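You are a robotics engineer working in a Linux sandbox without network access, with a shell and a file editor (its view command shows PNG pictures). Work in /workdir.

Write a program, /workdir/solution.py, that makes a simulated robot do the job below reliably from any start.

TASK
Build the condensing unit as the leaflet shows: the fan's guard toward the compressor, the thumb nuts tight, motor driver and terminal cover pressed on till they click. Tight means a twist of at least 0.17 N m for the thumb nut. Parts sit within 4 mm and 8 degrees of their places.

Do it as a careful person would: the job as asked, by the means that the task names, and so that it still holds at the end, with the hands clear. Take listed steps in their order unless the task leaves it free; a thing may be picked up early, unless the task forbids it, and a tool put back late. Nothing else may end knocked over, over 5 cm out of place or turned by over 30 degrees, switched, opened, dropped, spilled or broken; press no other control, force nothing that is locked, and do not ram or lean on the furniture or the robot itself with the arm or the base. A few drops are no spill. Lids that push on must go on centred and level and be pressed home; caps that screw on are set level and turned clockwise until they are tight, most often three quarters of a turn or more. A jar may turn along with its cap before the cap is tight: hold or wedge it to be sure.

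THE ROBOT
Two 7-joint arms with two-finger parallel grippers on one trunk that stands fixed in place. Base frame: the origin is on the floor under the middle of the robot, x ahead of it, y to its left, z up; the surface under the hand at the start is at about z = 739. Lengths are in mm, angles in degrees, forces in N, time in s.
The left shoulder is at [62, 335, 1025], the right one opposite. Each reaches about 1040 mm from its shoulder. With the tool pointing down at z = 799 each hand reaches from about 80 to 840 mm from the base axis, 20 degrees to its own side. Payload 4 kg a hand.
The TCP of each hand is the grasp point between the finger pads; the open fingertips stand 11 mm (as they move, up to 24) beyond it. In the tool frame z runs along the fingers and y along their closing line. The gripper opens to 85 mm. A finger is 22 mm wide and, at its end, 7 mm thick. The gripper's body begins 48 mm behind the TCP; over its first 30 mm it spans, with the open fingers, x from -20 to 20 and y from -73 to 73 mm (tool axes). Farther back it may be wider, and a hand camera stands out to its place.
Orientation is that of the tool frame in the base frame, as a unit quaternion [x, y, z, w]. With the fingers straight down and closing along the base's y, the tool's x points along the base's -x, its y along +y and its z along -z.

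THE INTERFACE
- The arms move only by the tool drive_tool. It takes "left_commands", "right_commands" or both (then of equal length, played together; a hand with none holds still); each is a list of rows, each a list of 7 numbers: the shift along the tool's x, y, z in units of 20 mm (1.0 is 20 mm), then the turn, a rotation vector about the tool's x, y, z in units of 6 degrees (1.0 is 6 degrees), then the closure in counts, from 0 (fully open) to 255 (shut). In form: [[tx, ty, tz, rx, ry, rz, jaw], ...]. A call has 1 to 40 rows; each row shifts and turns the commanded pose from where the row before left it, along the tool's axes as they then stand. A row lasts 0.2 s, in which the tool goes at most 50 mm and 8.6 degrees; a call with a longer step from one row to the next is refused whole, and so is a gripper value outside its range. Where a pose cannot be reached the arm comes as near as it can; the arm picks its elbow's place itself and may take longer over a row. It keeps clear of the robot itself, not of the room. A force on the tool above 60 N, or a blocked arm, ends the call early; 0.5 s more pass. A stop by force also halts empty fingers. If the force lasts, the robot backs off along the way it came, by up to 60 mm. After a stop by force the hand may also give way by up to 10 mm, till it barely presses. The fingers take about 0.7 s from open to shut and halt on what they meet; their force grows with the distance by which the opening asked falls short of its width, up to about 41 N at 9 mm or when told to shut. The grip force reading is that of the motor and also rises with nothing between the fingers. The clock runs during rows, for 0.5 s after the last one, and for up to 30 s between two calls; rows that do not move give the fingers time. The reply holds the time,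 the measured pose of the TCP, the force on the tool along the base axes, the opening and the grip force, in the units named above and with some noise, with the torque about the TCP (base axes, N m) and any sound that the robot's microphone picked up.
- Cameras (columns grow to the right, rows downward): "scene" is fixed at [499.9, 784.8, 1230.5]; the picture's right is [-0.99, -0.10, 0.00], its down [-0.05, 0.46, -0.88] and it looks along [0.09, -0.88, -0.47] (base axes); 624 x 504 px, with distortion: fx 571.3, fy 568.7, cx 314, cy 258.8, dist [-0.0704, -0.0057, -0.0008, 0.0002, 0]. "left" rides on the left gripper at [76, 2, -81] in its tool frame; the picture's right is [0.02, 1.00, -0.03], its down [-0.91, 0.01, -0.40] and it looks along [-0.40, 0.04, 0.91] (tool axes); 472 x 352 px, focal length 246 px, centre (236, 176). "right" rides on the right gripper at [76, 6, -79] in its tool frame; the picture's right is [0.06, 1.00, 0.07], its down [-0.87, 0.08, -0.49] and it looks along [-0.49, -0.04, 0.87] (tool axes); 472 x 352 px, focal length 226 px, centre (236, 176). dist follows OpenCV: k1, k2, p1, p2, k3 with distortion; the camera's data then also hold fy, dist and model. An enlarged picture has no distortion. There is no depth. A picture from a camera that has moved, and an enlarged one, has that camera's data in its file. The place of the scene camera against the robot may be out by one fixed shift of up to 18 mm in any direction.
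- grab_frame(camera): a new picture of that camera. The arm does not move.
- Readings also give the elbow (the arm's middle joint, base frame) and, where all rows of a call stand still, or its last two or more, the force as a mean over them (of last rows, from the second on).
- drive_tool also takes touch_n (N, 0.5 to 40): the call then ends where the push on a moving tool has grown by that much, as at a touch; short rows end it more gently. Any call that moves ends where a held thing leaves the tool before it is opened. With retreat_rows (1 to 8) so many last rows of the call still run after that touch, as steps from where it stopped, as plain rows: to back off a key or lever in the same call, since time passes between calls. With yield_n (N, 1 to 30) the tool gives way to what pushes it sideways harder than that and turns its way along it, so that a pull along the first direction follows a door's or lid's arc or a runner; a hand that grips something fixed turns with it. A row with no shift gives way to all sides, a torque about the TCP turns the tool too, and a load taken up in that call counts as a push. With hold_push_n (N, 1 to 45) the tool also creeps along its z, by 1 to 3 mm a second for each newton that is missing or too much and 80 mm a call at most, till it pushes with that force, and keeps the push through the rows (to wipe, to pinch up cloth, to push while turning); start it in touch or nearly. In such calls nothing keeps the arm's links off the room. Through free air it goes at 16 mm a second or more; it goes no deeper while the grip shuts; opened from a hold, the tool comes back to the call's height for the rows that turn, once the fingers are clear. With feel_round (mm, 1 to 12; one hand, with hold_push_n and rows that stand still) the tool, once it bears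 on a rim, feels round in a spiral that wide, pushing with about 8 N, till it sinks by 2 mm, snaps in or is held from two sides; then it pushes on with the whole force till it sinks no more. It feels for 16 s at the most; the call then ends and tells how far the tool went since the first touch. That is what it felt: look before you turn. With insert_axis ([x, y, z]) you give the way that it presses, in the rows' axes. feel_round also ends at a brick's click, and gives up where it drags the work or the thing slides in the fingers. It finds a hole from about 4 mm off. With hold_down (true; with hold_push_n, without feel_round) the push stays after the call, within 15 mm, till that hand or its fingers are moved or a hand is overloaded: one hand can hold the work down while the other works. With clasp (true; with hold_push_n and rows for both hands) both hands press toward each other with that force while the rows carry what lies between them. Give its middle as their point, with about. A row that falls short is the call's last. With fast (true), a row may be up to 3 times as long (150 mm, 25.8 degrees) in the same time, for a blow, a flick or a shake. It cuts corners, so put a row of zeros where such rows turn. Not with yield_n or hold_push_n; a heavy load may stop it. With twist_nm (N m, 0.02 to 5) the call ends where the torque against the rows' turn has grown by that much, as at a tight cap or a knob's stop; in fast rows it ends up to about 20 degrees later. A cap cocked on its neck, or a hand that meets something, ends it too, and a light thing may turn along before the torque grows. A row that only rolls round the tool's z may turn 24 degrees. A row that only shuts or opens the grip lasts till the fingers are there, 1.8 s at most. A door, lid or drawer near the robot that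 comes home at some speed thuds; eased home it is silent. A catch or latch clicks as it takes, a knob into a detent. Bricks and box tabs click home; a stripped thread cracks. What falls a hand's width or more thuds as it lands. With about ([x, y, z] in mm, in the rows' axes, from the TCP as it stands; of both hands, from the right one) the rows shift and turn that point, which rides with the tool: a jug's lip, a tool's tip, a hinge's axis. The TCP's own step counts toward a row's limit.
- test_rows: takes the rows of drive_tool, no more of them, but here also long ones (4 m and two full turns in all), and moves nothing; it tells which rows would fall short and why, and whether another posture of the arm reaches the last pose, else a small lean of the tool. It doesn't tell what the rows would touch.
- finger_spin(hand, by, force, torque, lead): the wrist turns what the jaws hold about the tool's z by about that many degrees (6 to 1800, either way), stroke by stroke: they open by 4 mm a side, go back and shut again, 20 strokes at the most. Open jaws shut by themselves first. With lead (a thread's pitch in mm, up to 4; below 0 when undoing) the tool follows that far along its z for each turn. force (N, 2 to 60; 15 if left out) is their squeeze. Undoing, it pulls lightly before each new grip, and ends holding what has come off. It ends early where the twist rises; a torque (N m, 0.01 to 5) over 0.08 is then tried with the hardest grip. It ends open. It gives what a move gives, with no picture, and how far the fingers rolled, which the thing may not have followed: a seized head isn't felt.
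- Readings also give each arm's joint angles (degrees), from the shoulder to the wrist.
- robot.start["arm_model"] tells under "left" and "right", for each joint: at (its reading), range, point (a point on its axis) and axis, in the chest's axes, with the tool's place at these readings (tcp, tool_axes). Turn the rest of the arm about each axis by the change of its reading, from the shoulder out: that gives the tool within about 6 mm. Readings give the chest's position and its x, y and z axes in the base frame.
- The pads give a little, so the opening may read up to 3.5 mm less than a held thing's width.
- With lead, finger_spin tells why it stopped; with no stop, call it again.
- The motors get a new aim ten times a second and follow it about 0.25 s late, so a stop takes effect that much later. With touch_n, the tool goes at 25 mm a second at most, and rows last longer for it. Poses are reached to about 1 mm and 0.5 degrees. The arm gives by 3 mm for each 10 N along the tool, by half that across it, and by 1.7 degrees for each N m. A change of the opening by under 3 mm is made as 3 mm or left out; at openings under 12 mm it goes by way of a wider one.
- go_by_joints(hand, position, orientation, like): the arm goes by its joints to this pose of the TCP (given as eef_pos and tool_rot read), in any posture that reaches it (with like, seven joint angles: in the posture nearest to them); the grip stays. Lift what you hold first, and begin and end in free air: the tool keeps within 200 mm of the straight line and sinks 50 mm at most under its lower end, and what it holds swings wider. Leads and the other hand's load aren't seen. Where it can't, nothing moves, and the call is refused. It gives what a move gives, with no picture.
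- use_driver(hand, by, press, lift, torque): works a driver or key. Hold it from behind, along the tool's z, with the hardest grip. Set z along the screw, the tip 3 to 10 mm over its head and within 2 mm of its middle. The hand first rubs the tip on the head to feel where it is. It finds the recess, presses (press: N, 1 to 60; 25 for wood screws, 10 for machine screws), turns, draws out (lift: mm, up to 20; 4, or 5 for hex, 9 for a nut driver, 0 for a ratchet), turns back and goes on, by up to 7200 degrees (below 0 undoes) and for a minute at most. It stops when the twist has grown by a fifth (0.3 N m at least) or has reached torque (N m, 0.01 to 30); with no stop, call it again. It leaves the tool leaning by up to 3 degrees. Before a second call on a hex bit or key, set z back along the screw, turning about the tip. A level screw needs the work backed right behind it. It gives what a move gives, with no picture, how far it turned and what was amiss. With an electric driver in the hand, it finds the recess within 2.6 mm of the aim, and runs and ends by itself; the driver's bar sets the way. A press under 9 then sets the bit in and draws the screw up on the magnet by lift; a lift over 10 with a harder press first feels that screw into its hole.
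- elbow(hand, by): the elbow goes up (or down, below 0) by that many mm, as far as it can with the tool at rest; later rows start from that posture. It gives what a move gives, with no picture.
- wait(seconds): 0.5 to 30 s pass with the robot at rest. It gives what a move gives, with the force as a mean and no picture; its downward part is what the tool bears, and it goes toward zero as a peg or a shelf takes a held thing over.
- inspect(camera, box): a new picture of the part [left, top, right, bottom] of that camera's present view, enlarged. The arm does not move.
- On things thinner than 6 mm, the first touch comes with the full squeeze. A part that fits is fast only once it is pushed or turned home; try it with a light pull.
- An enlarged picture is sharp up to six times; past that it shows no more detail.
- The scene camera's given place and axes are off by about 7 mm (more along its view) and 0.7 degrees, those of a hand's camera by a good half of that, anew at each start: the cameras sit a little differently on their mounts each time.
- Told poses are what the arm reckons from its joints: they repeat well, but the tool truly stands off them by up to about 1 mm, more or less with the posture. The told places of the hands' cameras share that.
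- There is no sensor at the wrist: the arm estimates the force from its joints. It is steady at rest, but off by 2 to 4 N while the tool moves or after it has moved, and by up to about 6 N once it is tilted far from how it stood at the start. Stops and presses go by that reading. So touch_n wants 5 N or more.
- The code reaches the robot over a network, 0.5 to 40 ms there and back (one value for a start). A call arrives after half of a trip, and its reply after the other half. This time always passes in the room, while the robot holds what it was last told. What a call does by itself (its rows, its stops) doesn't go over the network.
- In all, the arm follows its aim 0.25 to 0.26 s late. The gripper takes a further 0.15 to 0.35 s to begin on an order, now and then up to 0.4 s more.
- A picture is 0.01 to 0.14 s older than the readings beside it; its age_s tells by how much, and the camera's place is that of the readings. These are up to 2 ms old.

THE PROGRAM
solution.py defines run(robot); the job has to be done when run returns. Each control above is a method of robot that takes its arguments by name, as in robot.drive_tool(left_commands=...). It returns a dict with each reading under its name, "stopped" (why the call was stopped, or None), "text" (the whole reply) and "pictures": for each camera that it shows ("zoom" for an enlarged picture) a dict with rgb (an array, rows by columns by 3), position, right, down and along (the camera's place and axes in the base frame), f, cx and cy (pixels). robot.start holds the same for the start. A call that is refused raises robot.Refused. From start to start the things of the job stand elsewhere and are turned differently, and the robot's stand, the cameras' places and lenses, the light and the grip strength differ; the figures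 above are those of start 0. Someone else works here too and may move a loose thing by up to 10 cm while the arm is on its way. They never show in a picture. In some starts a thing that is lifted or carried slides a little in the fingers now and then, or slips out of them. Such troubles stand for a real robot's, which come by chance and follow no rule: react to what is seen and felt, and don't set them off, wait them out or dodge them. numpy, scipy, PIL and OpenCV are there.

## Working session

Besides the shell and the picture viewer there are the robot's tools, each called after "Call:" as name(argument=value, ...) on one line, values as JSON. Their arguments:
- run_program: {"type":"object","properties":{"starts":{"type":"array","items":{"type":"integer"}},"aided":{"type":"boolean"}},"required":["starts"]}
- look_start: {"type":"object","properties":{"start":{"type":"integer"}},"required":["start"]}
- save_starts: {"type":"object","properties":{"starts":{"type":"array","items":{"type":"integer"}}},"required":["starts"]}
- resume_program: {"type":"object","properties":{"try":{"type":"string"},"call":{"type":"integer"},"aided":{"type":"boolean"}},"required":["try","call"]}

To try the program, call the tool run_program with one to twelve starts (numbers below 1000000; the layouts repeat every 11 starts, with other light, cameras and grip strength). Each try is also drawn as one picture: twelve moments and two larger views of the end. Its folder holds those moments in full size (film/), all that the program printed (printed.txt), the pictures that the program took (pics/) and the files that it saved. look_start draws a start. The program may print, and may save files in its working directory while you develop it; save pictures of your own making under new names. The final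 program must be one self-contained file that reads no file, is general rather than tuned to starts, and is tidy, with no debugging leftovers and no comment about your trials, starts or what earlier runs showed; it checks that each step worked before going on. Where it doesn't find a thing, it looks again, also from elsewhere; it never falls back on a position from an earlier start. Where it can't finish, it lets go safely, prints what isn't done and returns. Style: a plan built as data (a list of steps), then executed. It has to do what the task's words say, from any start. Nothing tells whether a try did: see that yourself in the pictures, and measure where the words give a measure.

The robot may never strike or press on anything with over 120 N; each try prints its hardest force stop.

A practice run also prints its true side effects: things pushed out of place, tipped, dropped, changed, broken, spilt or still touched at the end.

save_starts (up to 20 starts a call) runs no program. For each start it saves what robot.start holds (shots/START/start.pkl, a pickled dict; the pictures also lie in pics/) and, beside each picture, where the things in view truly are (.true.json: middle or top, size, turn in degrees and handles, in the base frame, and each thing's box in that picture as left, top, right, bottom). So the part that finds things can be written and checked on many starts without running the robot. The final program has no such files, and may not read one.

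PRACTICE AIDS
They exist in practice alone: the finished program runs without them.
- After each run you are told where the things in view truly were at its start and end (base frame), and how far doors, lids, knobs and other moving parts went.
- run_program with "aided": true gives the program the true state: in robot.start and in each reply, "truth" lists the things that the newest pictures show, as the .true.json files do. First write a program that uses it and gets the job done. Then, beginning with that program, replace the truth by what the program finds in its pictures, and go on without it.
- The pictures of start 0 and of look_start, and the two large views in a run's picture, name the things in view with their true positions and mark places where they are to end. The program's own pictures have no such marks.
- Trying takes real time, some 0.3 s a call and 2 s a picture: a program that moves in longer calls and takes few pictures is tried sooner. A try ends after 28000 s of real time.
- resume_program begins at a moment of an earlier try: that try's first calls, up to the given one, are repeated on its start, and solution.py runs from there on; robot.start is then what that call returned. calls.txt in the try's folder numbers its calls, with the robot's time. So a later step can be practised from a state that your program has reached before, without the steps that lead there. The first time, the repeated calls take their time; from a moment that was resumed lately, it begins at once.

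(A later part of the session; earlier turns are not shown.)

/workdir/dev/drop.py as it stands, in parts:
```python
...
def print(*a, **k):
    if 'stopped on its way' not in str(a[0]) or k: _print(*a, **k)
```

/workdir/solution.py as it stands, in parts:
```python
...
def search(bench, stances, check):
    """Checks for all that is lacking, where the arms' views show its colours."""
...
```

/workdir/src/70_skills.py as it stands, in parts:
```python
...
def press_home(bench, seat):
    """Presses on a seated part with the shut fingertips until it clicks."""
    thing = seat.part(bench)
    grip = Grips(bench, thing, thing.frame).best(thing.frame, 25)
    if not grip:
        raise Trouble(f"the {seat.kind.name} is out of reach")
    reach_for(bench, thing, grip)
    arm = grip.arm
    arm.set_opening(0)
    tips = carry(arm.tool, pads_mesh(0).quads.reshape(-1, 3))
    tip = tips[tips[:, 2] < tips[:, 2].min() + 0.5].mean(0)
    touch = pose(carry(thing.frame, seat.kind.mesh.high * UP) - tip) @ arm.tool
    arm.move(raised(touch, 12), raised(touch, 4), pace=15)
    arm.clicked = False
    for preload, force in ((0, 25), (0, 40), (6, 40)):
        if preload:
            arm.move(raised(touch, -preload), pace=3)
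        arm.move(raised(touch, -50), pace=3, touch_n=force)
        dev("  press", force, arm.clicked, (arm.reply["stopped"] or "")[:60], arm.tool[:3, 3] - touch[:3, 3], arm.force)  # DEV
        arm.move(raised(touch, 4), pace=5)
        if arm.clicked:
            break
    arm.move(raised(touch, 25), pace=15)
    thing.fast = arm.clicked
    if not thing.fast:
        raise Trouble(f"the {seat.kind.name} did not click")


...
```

View /workdir/view/d328.png

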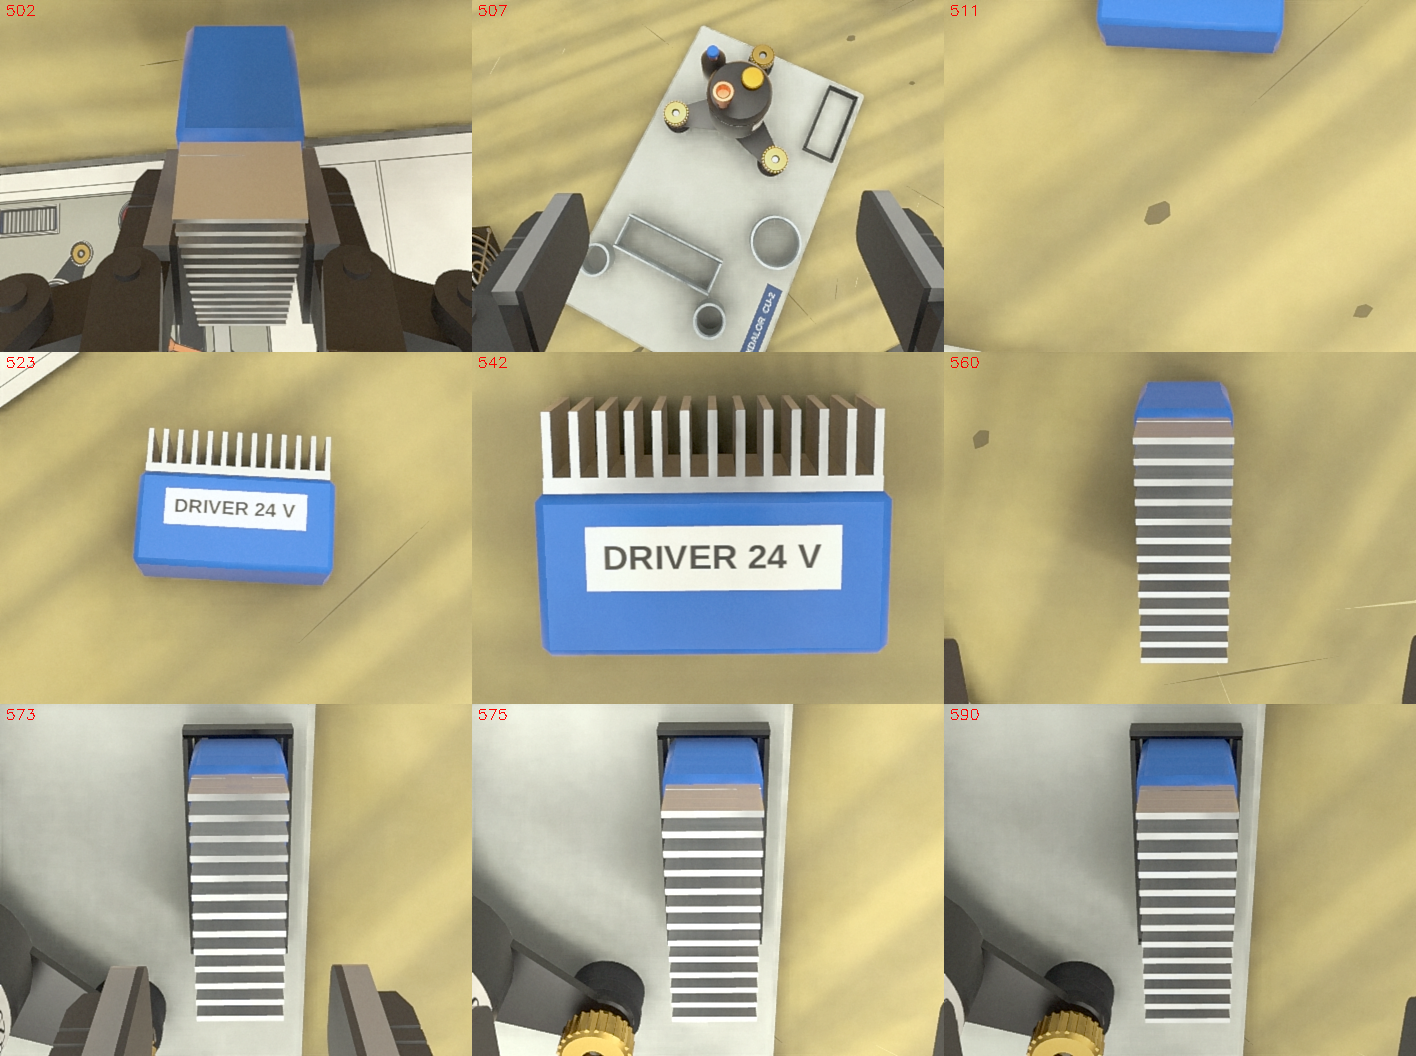

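View /workdir/view/ex.png

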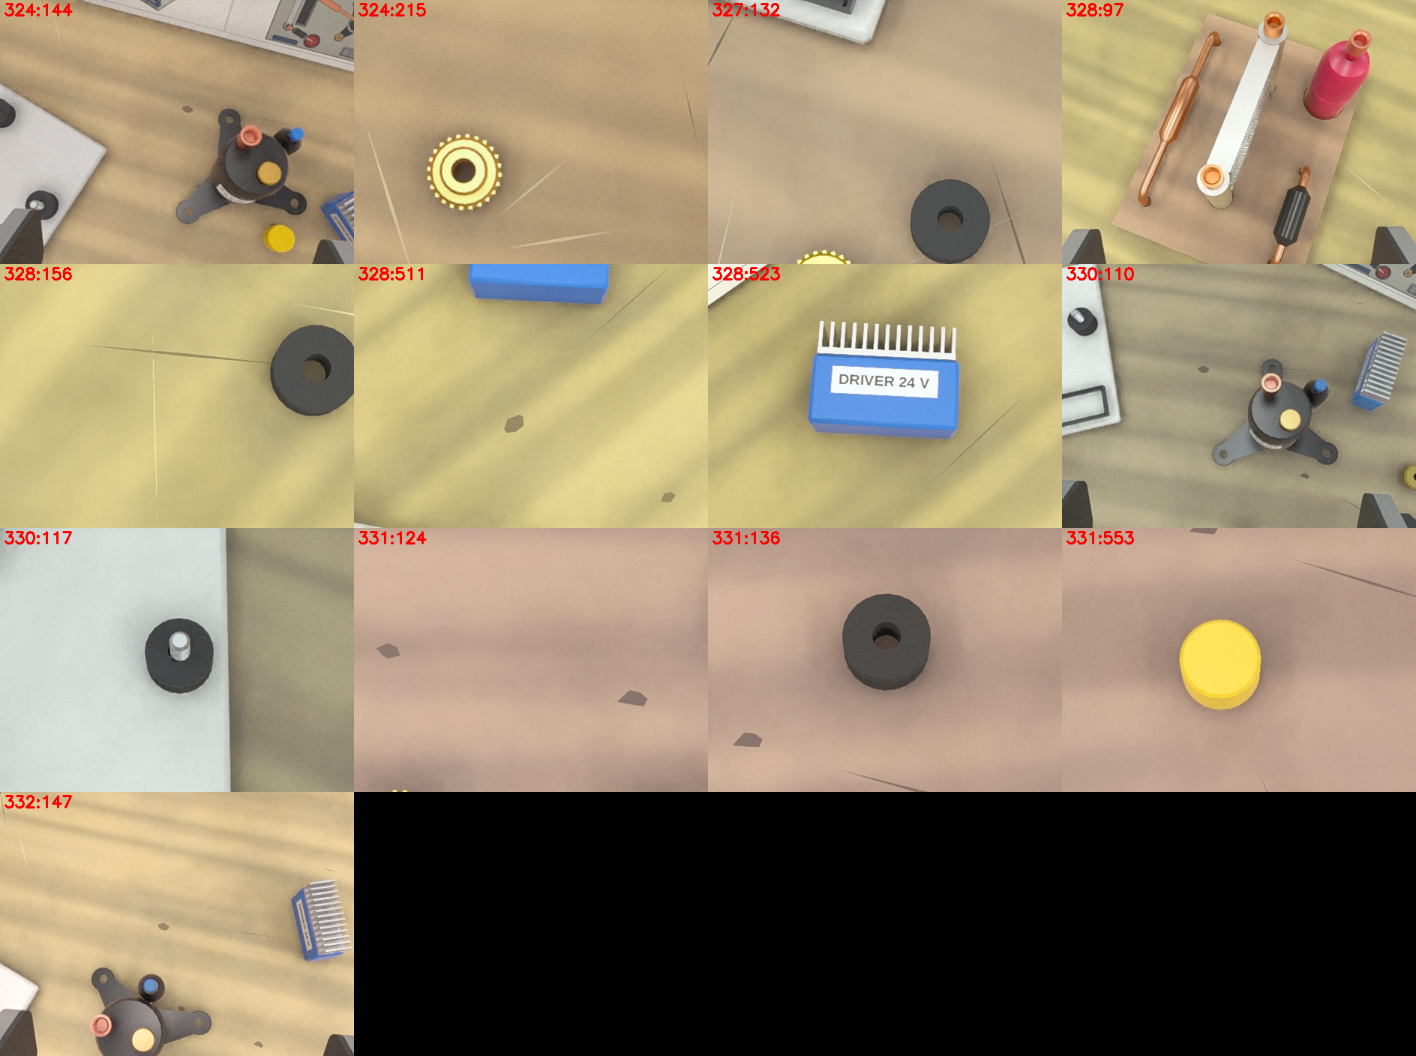

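```bash
cd /workdir && echo "no click:" && grep -l "did not click" runs/*/printed.txt; echo "timestamps:"; for s in 323 324 325 326 327 328 329 330 331 332 333 334; do stat -c "$s %y" runs/045_start$s/film.png | cut -c1-24; done | tr '\n' ';'; echo; echo "torque notes:"; grep -il "twist\|torque" runs/*/printed.txt runs/*/dev.txt 2>/dev/null | tr '\n' ' ' | cut -c1-1200; echo; grep -ih "twist" runs/0[0-2]*/printed.txt | cut -c1-260 | head -30
```

```text
no click:
runs/045_start328/printed.txt
timestamps:
323 1970-01-01 00:00:00.;324 1970-01-01 00:00:00.;325 1970-01-01 00:00:00.;326 1970-01-01 00:00:00.;327 1970-01-01 00:00:00.;328 1970-01-01 00:00:00.;329 1970-01-01 00:00:00.;330 1970-01-01 00:00:00.;331 1970-01-01 00:00:00.;332 1970-01-01 00:00:00.;333 1970-01-01 00:00:00.;334 1970-01-01 00:00:00.;
torque notes:
runs/003_start0/printed.txt runs/004_start0/printed.txt runs/005_start0/printed.txt runs/006_start0/printed.txt runs/014_start0/printed.txt runs/015_start0/printed.txt runs/016_start0/printed.txt runs/025_start100/printed.txt runs/026_start100/printed.txt runs/028_start100/printed.txt runs/019_start4/dev.txt runs/019_start6/dev.txt runs/019_start9/dev.txt 

[140] 17 twist None 132.35 [ 0.7  0.2 -3. ] [ 0.    0.03 -0.15] 23.2 23.9 [(783.0, -59.0)]
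```

```bash
cd /workdir && cat src/01_dev.py | cut -c1-220; f=$(ls runs/044_start250/log.txt runs/041*/log.txt 2>/dev/null | head -1); echo $f; sed -n 300,306p $f | cut -c1-420; grep -n "twist\|torque" dev/x*.py dev/y*.py dev/t*.py dev/z*.py dev/src_v1/70* 2>/dev/null | cut -c1-200 | head -20; grep -n "\.torque\|\.force" solution.py
```

```text
import pickle, os, time  # DEV
np.set_printoptions(precision=2, suppress=True, linewidth=200)  # DEV
COUNT = [0, 0]  # DEV
def dev(*a): print(f"[{COUNT[1]}]", *[round(float(x), 2) if isinstance(x, (float, np.floating)) else x for x in a], flush=True, file=open('dev.txt', 'a') if os.path.exists('log.txt') else None)  # DEV
def snap(tag, views, items, others=(), seed=None):  # DEV
    if not os.path.exists('printed.txt'): return  # DEV
    os.makedirs('snaps', exist_ok=True); ims = []; COUNT[0] += 1  # DEV
    for v in views:  # DEV
        im = np.clip(255 * (v.rgb[:, :, ::-1] / 255) ** .8, 0, 255).astype(np.uint8).copy()  # DEV
        for mesh, T in items:  # DEV
            loc, n, rim = v.trace(mesh, T, others, 3)  # DEV
            for p, r in zip(np.rint(v.project(carry(T, loc))).astype(int), rim): im[p[1], p[0]] = (255, 0, 255) if r > .5 else (0, 220, 0)  # DEV
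        cv2.putText(im, f'{COUNT[0]} [{COUNT[1]}] {tag}', (5, 15), 0, .5, (0, 0, 255), 1); ims.append(im)  # DEV
    cv2.imwrite(f'snaps/{COUNT[0]:03d}_{COUNT[1]}_{tag.replace(" ", "_")}.png', np.hstack(ims))  # DEV
    names = {id(k.mesh): n for n, k in globals().items() if isinstance(k, Kind)}  # DEV
    pickle.dump(dict(views=[pack(v) for v in views], items=[(names.get(id(m)), T) for m, T in items], others=[(names.get(id(m)), T) for m, T in others], seed=seed), open(f'snaps/{COUNT[0]:03d}.pkl', 'wb'))  # DEV
class Spy:  # DEV
    def __init__(s, robot): s.robot = robot; s.start = robot.start; s.Refused = robot.Refused; s.log = open('log.txt', 'w'); s.truth = robot.start.get('truth')  # DEV
    def __getattr__(s, name):  # DEV
        def call(**k):  # DEV
            r = getattr(s.robot, name)(**k); COUNT[1] += 1; s.truth = r.get('truth')  # DEV
            if s.truth: pickle.dump((COUNT[1], name, s.truth), open('truth.pkl', 'ab'))  # DEV
            a = k.get('hand') or k.get('camera') or ('left' if 'left_commands' in k else 'right')  # DEV
            extra = [l for l in r['text'].split('\n') if not l.startswith(('left_', 'right_', 'chest', 't:', 'left joints', 'right joints'))]  # DEV
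            print(COUNT[1], name, {x: (len(y) if x.endswith('commands') else y) for x, y in k.items()}, *[r.get(x) for x in ('t', a + '_eef_pos', a + '_ft_force', a + '_wrist_torque', a + '_finger_gap', a + '_finger_forc
            return r  # DEV
        return call  # DEV
def pack(v): return dict(frame=v.frame, f=v.f, centre=v.centre, png=cv2.imencode('.png', v.rgb.astype(np.uint8))[1], tool=v.covers[0][1], gap=v.gap)  # DEV
STATE = None; T0 = time.time()  # DEV
def seats(): return [s[3] for s in PLAN if len(s) > 3]  # DEV
def checkpoint(bench, name):  # DEV
    dev('==', name, round(time.time() - T0)); names = {id(k): n for n, k in globals().items() if isinstance(k, Kind)}  # DEV
    os.makedirs('states', exist_ok=True); pickle.dump((name, bench.level, bench.scale, bench.ground, [(names[id(t.kind)], t.frame, t.seat and seats().index(t.seat), t.fast, t.astray) for t in bench.things], [(a.correctio
def resume(bench):  # DEV
    if STATE is None: return  # DEV
    name, bench.level, bench.scale, bench.ground, things, arms = STATE  # DEV
    bench.things = [Thing(globals()[n], f, None if s is None else seats()[s], *rest) for n, f, s, *rest in things]  # DEV
    for a, (c, o, l, h) in zip(bench.arms, arms): a.correction, a.opening, a.load, a.hold = c, o, None if l is None else bench.things[l], h  # DEV
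    if name == 'trouble' and hasattr(a.robot, 'Refused'): recover(bench)  # DEV
def truly(bench, frame):  # DEV
    t = min(getattr(bench.arms[0].robot, 'truth', None) or [dict(centre=(0, 0, 0))], key=lambda t: norm(t.get('centre', (0, 0, 0)) - carry(frame, (0, 0, 8))))  # DEV
    return [t.get(k) for k in ('centre', 'yaw', 'tilt')]  # DEV
runs/041_start231/log.txt
300 inspect {'camera': 'right', 'box': [171, 145, 273, 222]} 
301 drive_tool {'right_commands': 23} 795.5 [669.9, -284.3, 976.6] [2.3, 1.3, 1.0] [-0.08, 0.37, 0.15] 85.2 0.0 [-44.7, 41.3, -53.1, 96.1, -2.2, 24.6, 16.5] []
302 inspect {'camera': 'right', 'box': [159, 150, 257, 223]} 
303 drive_tool {'right_commands': 22} 830.5 [554.4, -295.6, 1039.2] [1.8, 1.2, -0.1] [0.02, 0.32, 0.04] 85.2 0.0 [-27.1, 6.8, -33.6, 115.0, 11.7, 21.9, -10.3] []
304 inspect {'camera': 'right', 'box': [0, 0, 472, 352]} 
305 drive_tool {'right_commands': 16} 834.2 [686.1, -184.5, 1039.2] [2.3, 1.5, -1.0] [-0.03, 0.08, 0.04] 85.2 0.1 [-5.8, 25.9, -27.6, 90.1, 26.1, 30.4, -20.6] []
306 inspect {'camera': 'right', 'box': [0, 0, 472, 352]} 
dev/y3.py:4:    turn = min(thing.kind.turns, key=lambda t: norm(untwist(inv(arm.tool) @ seat.frame(bench) @ t @ inv(arm.hold))[3:]))
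dev/y4.py:10:    print(tag[:30],'lean %3.0f'%np.degrees(np.arcsin(tool[2,1])),untwist(inv(pivot)@F@inv(T)@pivot),'%.2f %.2f'%(support(kind.mesh,T,views,others),s))
dev/src_v1/70_skills.py:21:        dev("gripped", arm.gap - width, arm.reply[arm.name + "_finger_force"], untwist(inv(tool) @ arm.tool), arm.force)  # DEV
dev/src_v1/70_skills.py:248:    """Turns a nut down stroke by stroke, until the twist stops the hand twice or the fingers only slip round it."""
dev/src_v1/70_skills.py:271:        if not arm.drive(stroke * 5, twist_nm=0.5):
dev/src_v1/70_skills.py:272:            stops += "torque" in arm.reply["stopped"] and heights[-1] < 3
875:        self.force = np.array(reply[self.name + "_ft_force"])
876:        self.torque = np.array(reply[self.name + "_wrist_torque"])
```

```bash
cd /workdir && grep -i -B3 -A8 "twist\|torque" runs/014_start0/printed.txt runs/015_start0/printed.txt runs/016_start0/printed.txt | cut -d/ -f2,3- | cut -c1-230 | head -90; grep -i "torque" runs/019_start[469]/dev.txt | cut -c1-260 | head; echo; grep -h -o "torque[^|]\{0,90\}" runs/0[12]*/log.txt 2>/dev/null | sed 's/[0-9]\+ of [0-9]\+//' | sort | uniq -c | sort -rn | head
```

```text
014_start0/printed.txt-[119] 22.0 0.9
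014_start0/printed.txt-[122]    nut 6.59 [([717.0, -150.0, 784.0], 42.0, 0)]
014_start0/printed.txt-[124] 1 False 182.1 132.46 [ 0.2 -0.7 -1.3] -0.22 -0.02 31.6 0.0
014_start0/printed.txt:[124] stopped in row 7 (right hand): the torque grew by the amount asked; the commanded pose is now the measured one
--
015_start0/printed.txt-[133] 17 None 132.71 [ 0.3  0.3 -1.5] [ 0.05 -0.13 -0.06] 22.0 18.4 [(783.0, -3.0)]
015_start0/printed.txt-[136] open None -171.4 [ 1.3  0.5 -1.1] [-0.2   0.15 -0.11] 31.2 0.1 [(783.0, -3.0)]
015_start0/printed.txt-[138] shut None -171.4 [ 1.4  0.1 -0.9] [-0.12  0.21 -0.14] 23.2 24.1 [(783.0, -3.0)]
015_start0/printed.txt:[140] 17 twist None 132.35 [ 0.7  0.2 -3. ] [ 0.    0.03 -0.15] 23.2 23.9 [(783.0, -59.0)]
--
016_start0/printed.txt-[311] 39 -0.34 [(777.0, 58.0)]  132.82 [-1.3  0.3  1.7] -0.1 0.42 22.0 22.0 36.3
016_start0/printed.txt-[316] 40 -0.44 [(776.0, 0.0)]  133.08 [ 0.4  0.  -1.3] 0.02 0.16 22.8 22.0 36.6
016_start0/printed.txt-[321] 41 -0.56 [(776.0, 0.0)]  132.87 [-1.2 -0.3 -0.2] -0.39 0.12 22.8 22.0 36.4
016_start0/printed.txt:[326] 42 -0.39 [(776.0, -2.0)]  the torque grew by  172.89 [ 0.   1.5 -0.7] -0.14 -0.06 23.2 22.4 38.4
016_start0/printed.txt-[329] -0.57 [(776.0, -2.0)]
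runs/019_start4/dev.txt:[253]    stopped in row 5 (right hand): the torque grew by the amount asked; the commanded pose is now the measured one
runs/019_start4/dev.txt:[257]    stopped in row 13 (right hand): the torque grew by the amount asked; the commanded pose is now the measured one
runs/019_start4/dev.txt:[261]    stopped in row 4 (right hand): the torque grew by the amount asked; the commanded pose is now the measured one
runs/019_start4/dev.txt:[265]    stopped in row 4 (right hand): the torque grew by the amount asked; the commanded pose is now the measured one
runs/019_start4/dev.txt:[272]    stopped in row 14 (right hand): the torque grew by the amount asked; the commanded pose is now the measured one
runs/019_start4/dev.txt:[276]    stopped in row 4 (right hand): the torque grew by the amount asked; the commanded pose is now the measured one
runs/019_start4/dev.txt:[283]    stopped in row 13 (right hand): the torque grew by the amount asked; the commanded pose is now the measured one
runs/019_start4/dev.txt:[287]    stopped in row 4 (right hand): the torque grew by the amount asked; the commanded pose is now the measured one
runs/019_start4/dev.txt:[291]    stopped in row 3 (right hand): the torque grew by the amount asked; the commanded pose is now the measured one
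runs/019_start4/dev.txt:[295]    stopped in row 13 (right hand): the torque grew by the amount asked; the commanded pose is now the measured one

    116 torque grew by the amount asked; the commanded pose is now the measured one']
```

```bash
cd /workdir && python3 - <<'EOF'
import glob,re,collections
C=collections.Counter()
for f in sorted(glob.glob('runs/0[2-4]*/dev.txt')):
    L=[l.strip() for l in open(f) if re.search(r'\]\s+press \d|== press',l)]
    cur=[];name=None
    for l in L+['] == press end']:
        if '==' in l:
            if cur:
                C[(name,len(cur))]+=1
                if len(cur)>=3: print(f.split('/')[1],name); [print('    ',c[:190]) for c in cur]
            cur=[];name=' '.join(l.split('==')[1].split()[2:4])
        else: cur.append(l)
print(C)
import ast
src=open('solution.py').read(); t=ast.parse(src)
st={n.attr for n in ast.walk(t) if isinstance(n,ast.Attribute) and isinstance(n.ctx,ast.Store)}
ld={n.attr for n in ast.walk(t) if isinstance(n,ast.Attribute) and isinstance(n.ctx,ast.Load)}|{n.id for n in ast.walk(t) if isinstance(n,ast.Name) and isinstance(n.ctx,ast.Load)}
df={n.name for n in ast.walk(t) if isinstance(n,(ast.FunctionDef,ast.ClassDef))}|{n.id for n in ast.walk(t) if isinstance(n,ast.Name) and isinstance(n.ctx,ast.Store)}
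print('unused',(st|df)-ld)
EOF
```

```text
033_start207 motor driver
     [505]   press 25 False stopped in row 8 (left hand): the force on the tool changed  [ 1.2  -0.27 -0.51] [-1.9  1.4  3.5]
     [507]   press 40 False stopped in row 11 (left hand): the force on the tool changed [ 0.4   0.03 -0.31] [-3.6  1.8  3.8]
     [510]   press 40 True stopped in row 10 (left hand): the force on the tool changed [ 0.7  -0.47 -1.41] [-3.9  2.3  3.8]
Counter({('motor driver', 1): 45, ('terminal cover', 1): 36, ('terminal cover', 2): 11, ('motor driver', 2): 5, ('motor driver', 3): 1})
unused {'__post_init__', '__init__', 'run', '_', 'torque'}
```

```bash
cd /workdir && sed -n 503,513p runs/033_start207/log.txt | cut -c1-520; grep -c "\.force" solution.py; grep -h -E "\]\s+press [0-9]" runs/03[3-9]*/dev.txt | cut -c1-170 | head -24
```

```text
503 drive_tool {'left_commands': 2} 1344.3 [622.9, 336.0, 856.2] [-1.2, 2.3, 0.3] [-0.44, -0.1, 0.17] 0.0 34.3 [1.8, 48.4, 3.4, 68.2, -0.9, 69.7, 14.2] []
504 drive_tool {'left_commands': 3} 1345.4 [613.0, 338.0, 830.8] [-2.4, 2.1, 0.2] [-0.31, -0.22, 0.1] 0.0 34.6 [1.6, 48.9, 3.3, 72.3, -0.9, 65.0, 14.3] []
505 drive_tool {'left_commands': 18, 'touch_n': 25} 1347.6 [614.1, 337.8, 826.3] [-1.9, 1.4, 3.5] [-0.34, 0.0, 0.18] 0.0 33.2 [1.5, 49.0, 3.1, 73.0, -0.9, 63.7, 14.4] ["stopped in row 8 (left hand): the force on the tool changed by as much as was asked; the commanded pose now lies on the row's line, as far along as the tool got"]
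506 drive_tool {'left_commands': 1} 1348.3 [612.0, 338.2, 830.0] [-1.5, 1.1, 0.9] [-0.14, -0.09, 0.1] 0.0 34.4 [1.4, 49.0, 3.1, 72.2, -0.9, 65.3, 14.5] []
507 drive_tool {'left_commands': 18, 'touch_n': 40} 1351.1 [613.3, 338.1, 826.5] [-3.6, 1.8, 3.8] [-0.07, -0.33, 0.11] 0.0 33.3 [1.5, 48.9, 3.1, 73.2, -0.7, 63.6, 14.3] ["stopped in row 11 (left hand): the force on the tool changed by as much as was asked; the commanded pose now lies on the row's line, as far along as the tool got"]
508 drive_tool {'left_commands': 1} 1352.0 [611.8, 338.2, 829.0] [-3.0, 0.4, 0.1] [0.11, -0.44, 0.11] 0.0 34.8 [1.4, 49.4, 3.0, 71.7, -0.8, 65.8, 14.4] []
509 drive_tool {'left_commands': 3} 1353.1 [613.2, 337.5, 826.3] [-4.0, 1.1, 9.7] [-0.36, -0.45, 0.09] 0.0 32.7 [1.8, 49.0, 3.2, 73.0, -0.5, 63.8, 14.1] []
510 drive_tool {'left_commands': 17, 'touch_n': 40} 1355.6 [613.6, 337.6, 825.4] [-3.9, 2.3, 3.8] [-0.37, -0.13, 0.27] 0.0 35.0 [1.6, 48.8, 3.0, 73.6, -0.5, 62.9, 14.1] ['heard: snap', "stopped in row 10 (left hand): the force on the tool changed by as much as was asked; the commanded pose now lies on the row's line, as far along as the tool got"]
511 drive_tool {'left_commands': 2} 1356.6 [611.9, 338.5, 830.1] [-1.8, 1.7, -0.1] [-0.27, -0.21, 0.27] 0.0 35.1 [1.4, 49.2, 2.9, 71.8, -0.6, 65.7, 14.4] []
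512 drive_tool {'left_commands': 2} 1357.5 [613.8, 338.7, 852.5] [-1.5, 1.5, 0.0] [-0.04, -0.1, 0.16] 0.0 34.7 [1.3, 47.8, 3.0, 70.2, -0.5, 68.6, 14.4] []
513 drive_tool {'left_commands': 22} 1362.7 [652.8, 52.2, 832.0] [-1.7, 0.2, 0.2] [0.15, -0.1, 0.25] 85.1 0.1 [24.8, 58.3, -1.1, 51.1, 1.4, 70.6, 3.7] []
1
[404]   press 25 True stopped in row 8 (right hand): the force on the tool changed [ 0.33  0.32 -0.42] [-1.  -0.8  3.3]
[427]   press 25 True stopped in row 10 (right hand): the force on the tool change [ 0.28 -0.6  -0.62] [-1.9 -0.2  3.3]
[663]   press 25 True stopped in row 8 (right hand): the force on the tool changed [ 1.56 -0.17 -0.35] [1.  1.6 0.7]
[686]   press 25 False stopped in row 9 (right hand): the force on the tool changed [ 0.52 -0.52  1.11] [ 0.6 -0.9  3. ]
[688]   press 40 True stopped in row 13 (right hand): the force on the tool change [-0.38  0.58 -0.09] [-0.4 -1.7  3.1]
[418]   press 25 True stopped in row 8 (right hand): the force on the tool changed [-0.04  0.63 -0.24] [-0.7 -0.1  0.3]
[441]   press 25 True stopped in row 9 (right hand): the force on the tool changed [-0.45 -0.38 -0.23] [-1.   1.   0.3]
[505]   press 25 False stopped in row 8 (left hand): the force on the tool changed  [ 1.2  -0.27 -0.51] [-1.9  1.4  3.5]
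[507]   press 40 False stopped in row 11 (left hand): the force on the tool changed [ 0.4   0.03 -0.31] [-3.6  1.8  3.8]
[510]   press 40 True stopped in row 10 (left hand): the force on the tool changed [ 0.7  -0.47 -1.41] [-3.9  2.3  3.8]
[541]   press 25 True stopped in row 9 (left hand): the force on the tool changed  [ 0.71  0.11 -0.09] [-3.7  2.3  3.6]
[446]   press 25 True stopped in row 8 (right hand): the force on the tool changed [ 0.05 -0.13 -0.69] [ 1.6 -0.2  2.9]
[469]   press 25 True stopped in row 9 (right hand): the force on the tool changed [ 0.42 -0.21 -1.01] [-0.7 -1.3  2.9]
[441]   press 25 True stopped in row 8 (right hand): the force on the tool changed [ 0.49  0.1  -0.01] [-1.1 -0.6  1.8]
[464]   press 25 True stopped in row 9 (right hand): the force on the tool changed [ 0.5   0.41 -0.28] [-1.6 -0.4  3.4]
[633]   press 25 True stopped in row 9 (right hand): the force on the tool changed [ 0.03  0.4  -1.25] [ 0.4 -0.1  2.2]
[657]   press 25 True stopped in row 10 (left hand): the force on the tool changed [ 0.23  0.   -0.76] [-1.5  1.6  3.9]
[458]   press 25 True stopped in row 8 (left hand): the force on the tool changed  [0.48 0.07 0.08] [-0.3  0.   1. ]
[483]   press 25 True stopped in row 10 (right hand): the force on the tool change [ 0.25  0.06 -0.01] [0.6 1.1 1.6]
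[605]   press 25 True stopped in row 7 (right hand): the force on the tool changed [ 0.92 -0.29  0.51] [-0.4  1.   1.5]
[631]   press 25 True stopped in row 9 (right hand): the force on the tool changed [-0.67 -0.01  0.42] [-1.1  1.   3.5]
[488]   press 25 False stopped in row 10 (right hand): the force on the tool change [0.48 1.23 0.88] [ 1.2 -2.2  1.4]
[490]   press 40 True stopped in row 13 (right hand): the force on the tool change [-0.12 -0.37 -0.32] [ 2.  -1.1  1.2]
[515]   press 25 False stopped in row 9 (left hand): the force on the tool changed  [-0.24  0.48  1.43] [-1.1  1.5  4.1]
```

```bash
cd /workdir && sed -i 's/for preload, force in ((0, 25), (0, 40), (6, 40)):/for preload, force in ((0, 25), (0, 40), (6, 40), (9, 40)):/' src/70_skills.py && sed -i -E 's/^(        self\.(force|torque) = np\.array\(reply.*\))$/\1  # DEV/' src/40_arm.py && dev/build.sh final && cp solution.py dev/final_v6.py; diff dev/final_v5.py solution.py; grep -n "\.force\|\.torque" solution.py
```

```text
2213 solution.py
875,876d874
<         self.force = np.array(reply[self.name + "_ft_force"])
<         self.torque = np.array(reply[self.name + "_wrist_torque"])
1970c1968
<     for preload, force in ((0, 25), (0, 40), (6, 40)):
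---
>     for preload, force in ((0, 25), (0, 40), (6, 40), (9, 40)):
```

Call:
run_program(starts=[328,335])

```text
start 328: the program ran to its end; ended at 1769 s after 702 calls; force stops 0; side effects: none; picture: runs/046_start328/film.png
truly, at the start (base frame, mm): compressor mount middle [484.0, 213.0, 746.0], turned -57.0 degrees; compressor mount middle [587.0, 276.0, 746.0], turned -17.0 degrees; compressor mount middle [544.0, 156.0, 746.0], turned -70.0 degrees; small compressor middle [783.0, 341.0, 795.0], turned -60.0 degrees; guarded fan middle [393.0, 640.0, 784.0], turned -45.0 degrees; finned condenser middle [385.0, 845.0, 809.0], turned 127.0 degrees; small receiver middle [477.0, 836.0, 809.0], turned -141.0 degrees; discharge pipe middle [346.0, 896.0, 765.0], turned -143.0 degrees; liquid pipe middle [380.0, 758.0, 766.0], turned -143.0 degrees; thumb nut middle [695.0, 234.0, 746.0], turned -38.0 degrees; thumb nut middle [605.0, 189.0, 746.0], turned -88.0 degrees; thumb nut middle [606.0, 99.0, 746.0], turned -54.0 degrees; terminal cover middle [652.0, 52.0, 747.0], turned -37.0 degrees; motor driver middle [883.0, 279.0, 763.0], turned 27.0 degrees; base pan middle [523.0, 436.0, 759.0], turned -13.0 degrees
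truly, at the end (base frame, mm): compressor mount middle [664.0, 424.0, 758.0], turned -29.0 degrees; compressor mount middle [585.0, 497.0, 758.0], turned -47.0 degrees; compressor mount middle [562.0, 391.0, 758.0], turned -68.0 degrees; small compressor middle [619.0, 434.0, 823.0], turned -13.0 degrees; guarded fan middle [454.0, 473.0, 796.0], turned -13.0 degrees; finned condenser middle [420.0, 480.0, 815.0], turned 167.0 degrees; small receiver middle [486.0, 374.0, 815.0], turned -151.0 degrees; discharge pipe middle [512.0, 494.0, 892.0], turned 150.0 degrees; liquid pipe middle [447.0, 398.0, 893.0], turned 149.0 degrees; thumb nut middle [585.0, 497.0, 778.0], turned -45.0 degrees; thumb nut middle [665.0, 423.0, 778.0], turned 136.0 degrees; thumb nut middle [561.0, 391.0, 778.0], turned -140.0 degrees; terminal cover middle [613.0, 429.0, 859.0], turned -38.0 degrees; motor driver middle [617.0, 337.0, 775.0], turned 167.0 degrees; base pan middle [523.0, 436.0, 759.0], turned -13.0 degrees
Trouble with 'set the receiver': the receiver has slipped.
The condensing unit is built.

start 335: the program ran to its end; ended at 1480 s after 601 calls; force stops 0; side effects: none; picture: runs/046_start335/film.png
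truly, at the start (base frame, mm): compressor mount middle [629.0, -245.0, 752.0], turned -69.0 degrees; compressor mount middle [566.0, -268.0, 752.0], turned -98.0 degrees; compressor mount middle [604.0, -350.0, 752.0], turned -105.0 degrees; small compressor middle [729.0, -256.0, 801.0], turned -99.0 degrees; guarded fan middle [810.0, 173.0, 790.0], turned -93.0 degrees; finned condenser middle [680.0, 336.0, 815.0], turned 96.0 degrees; small receiver middle [754.0, 281.0, 815.0], turned -153.0 degrees; discharge pipe middle [674.0, 400.0, 771.0], turned -174.0 degrees; liquid pipe middle [632.0, 265.0, 772.0], turned -173.0 degrees; thumb nut middle [506.0, -164.0, 752.0], turned -102.0 degrees; thumb nut middle [537.0, -235.0, 752.0], turned -84.0 degrees; thumb nut middle [543.0, -384.0, 752.0], turned -63.0 degrees; terminal cover middle [654.0, -371.0, 753.0], turned -96.0 degrees; motor driver middle [676.0, -441.0, 769.0], turned 41.0 degrees; parts board middle [681.0, 332.0, 752.0], turned -84.0 degrees; base pan middle [738.0, -18.0, 766.0], turned -95.0 degrees
truly, at the end (base frame, mm): compressor mount middle [719.0, -71.0, 764.0], turned -112.0 degrees; compressor mount middle [637.0, -141.0, 764.0], turned -52.0 degrees; compressor mount middle [616.0, -35.0, 764.0], turned -74.0 degrees; small compressor middle [652.0, -97.0, 829.0], turned -110.0 degrees; guarded fan middle [710.0, 61.0, 802.0], turned -110.0 degrees; finned condenser middle [722.0, 93.0, 821.0], turned 70.0 degrees; small receiver middle [610.0, 40.0, 821.0], turned -153.0 degrees; discharge pipe middle [725.0, 2.0, 897.0], turned -127.0 degrees; liquid pipe middle [638.0, 77.0, 899.0], turned -127.0 degrees; thumb nut middle [718.0, -71.0, 784.0], turned 158.0 degrees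; thumb nut middle [636.0, -141.0, 784.0], turned 44.0 degrees; thumb nut middle [617.0, -35.0, 784.0], turned -61.0 degrees; terminal cover middle [648.0, -91.0, 864.0], turned -51.0 degrees; motor driver middle [557.0, -83.0, 781.0], turned 70.0 degrees; parts board middle [681.0, 332.0, 752.0], turned -84.0 degrees
The condensing unit is built.
```

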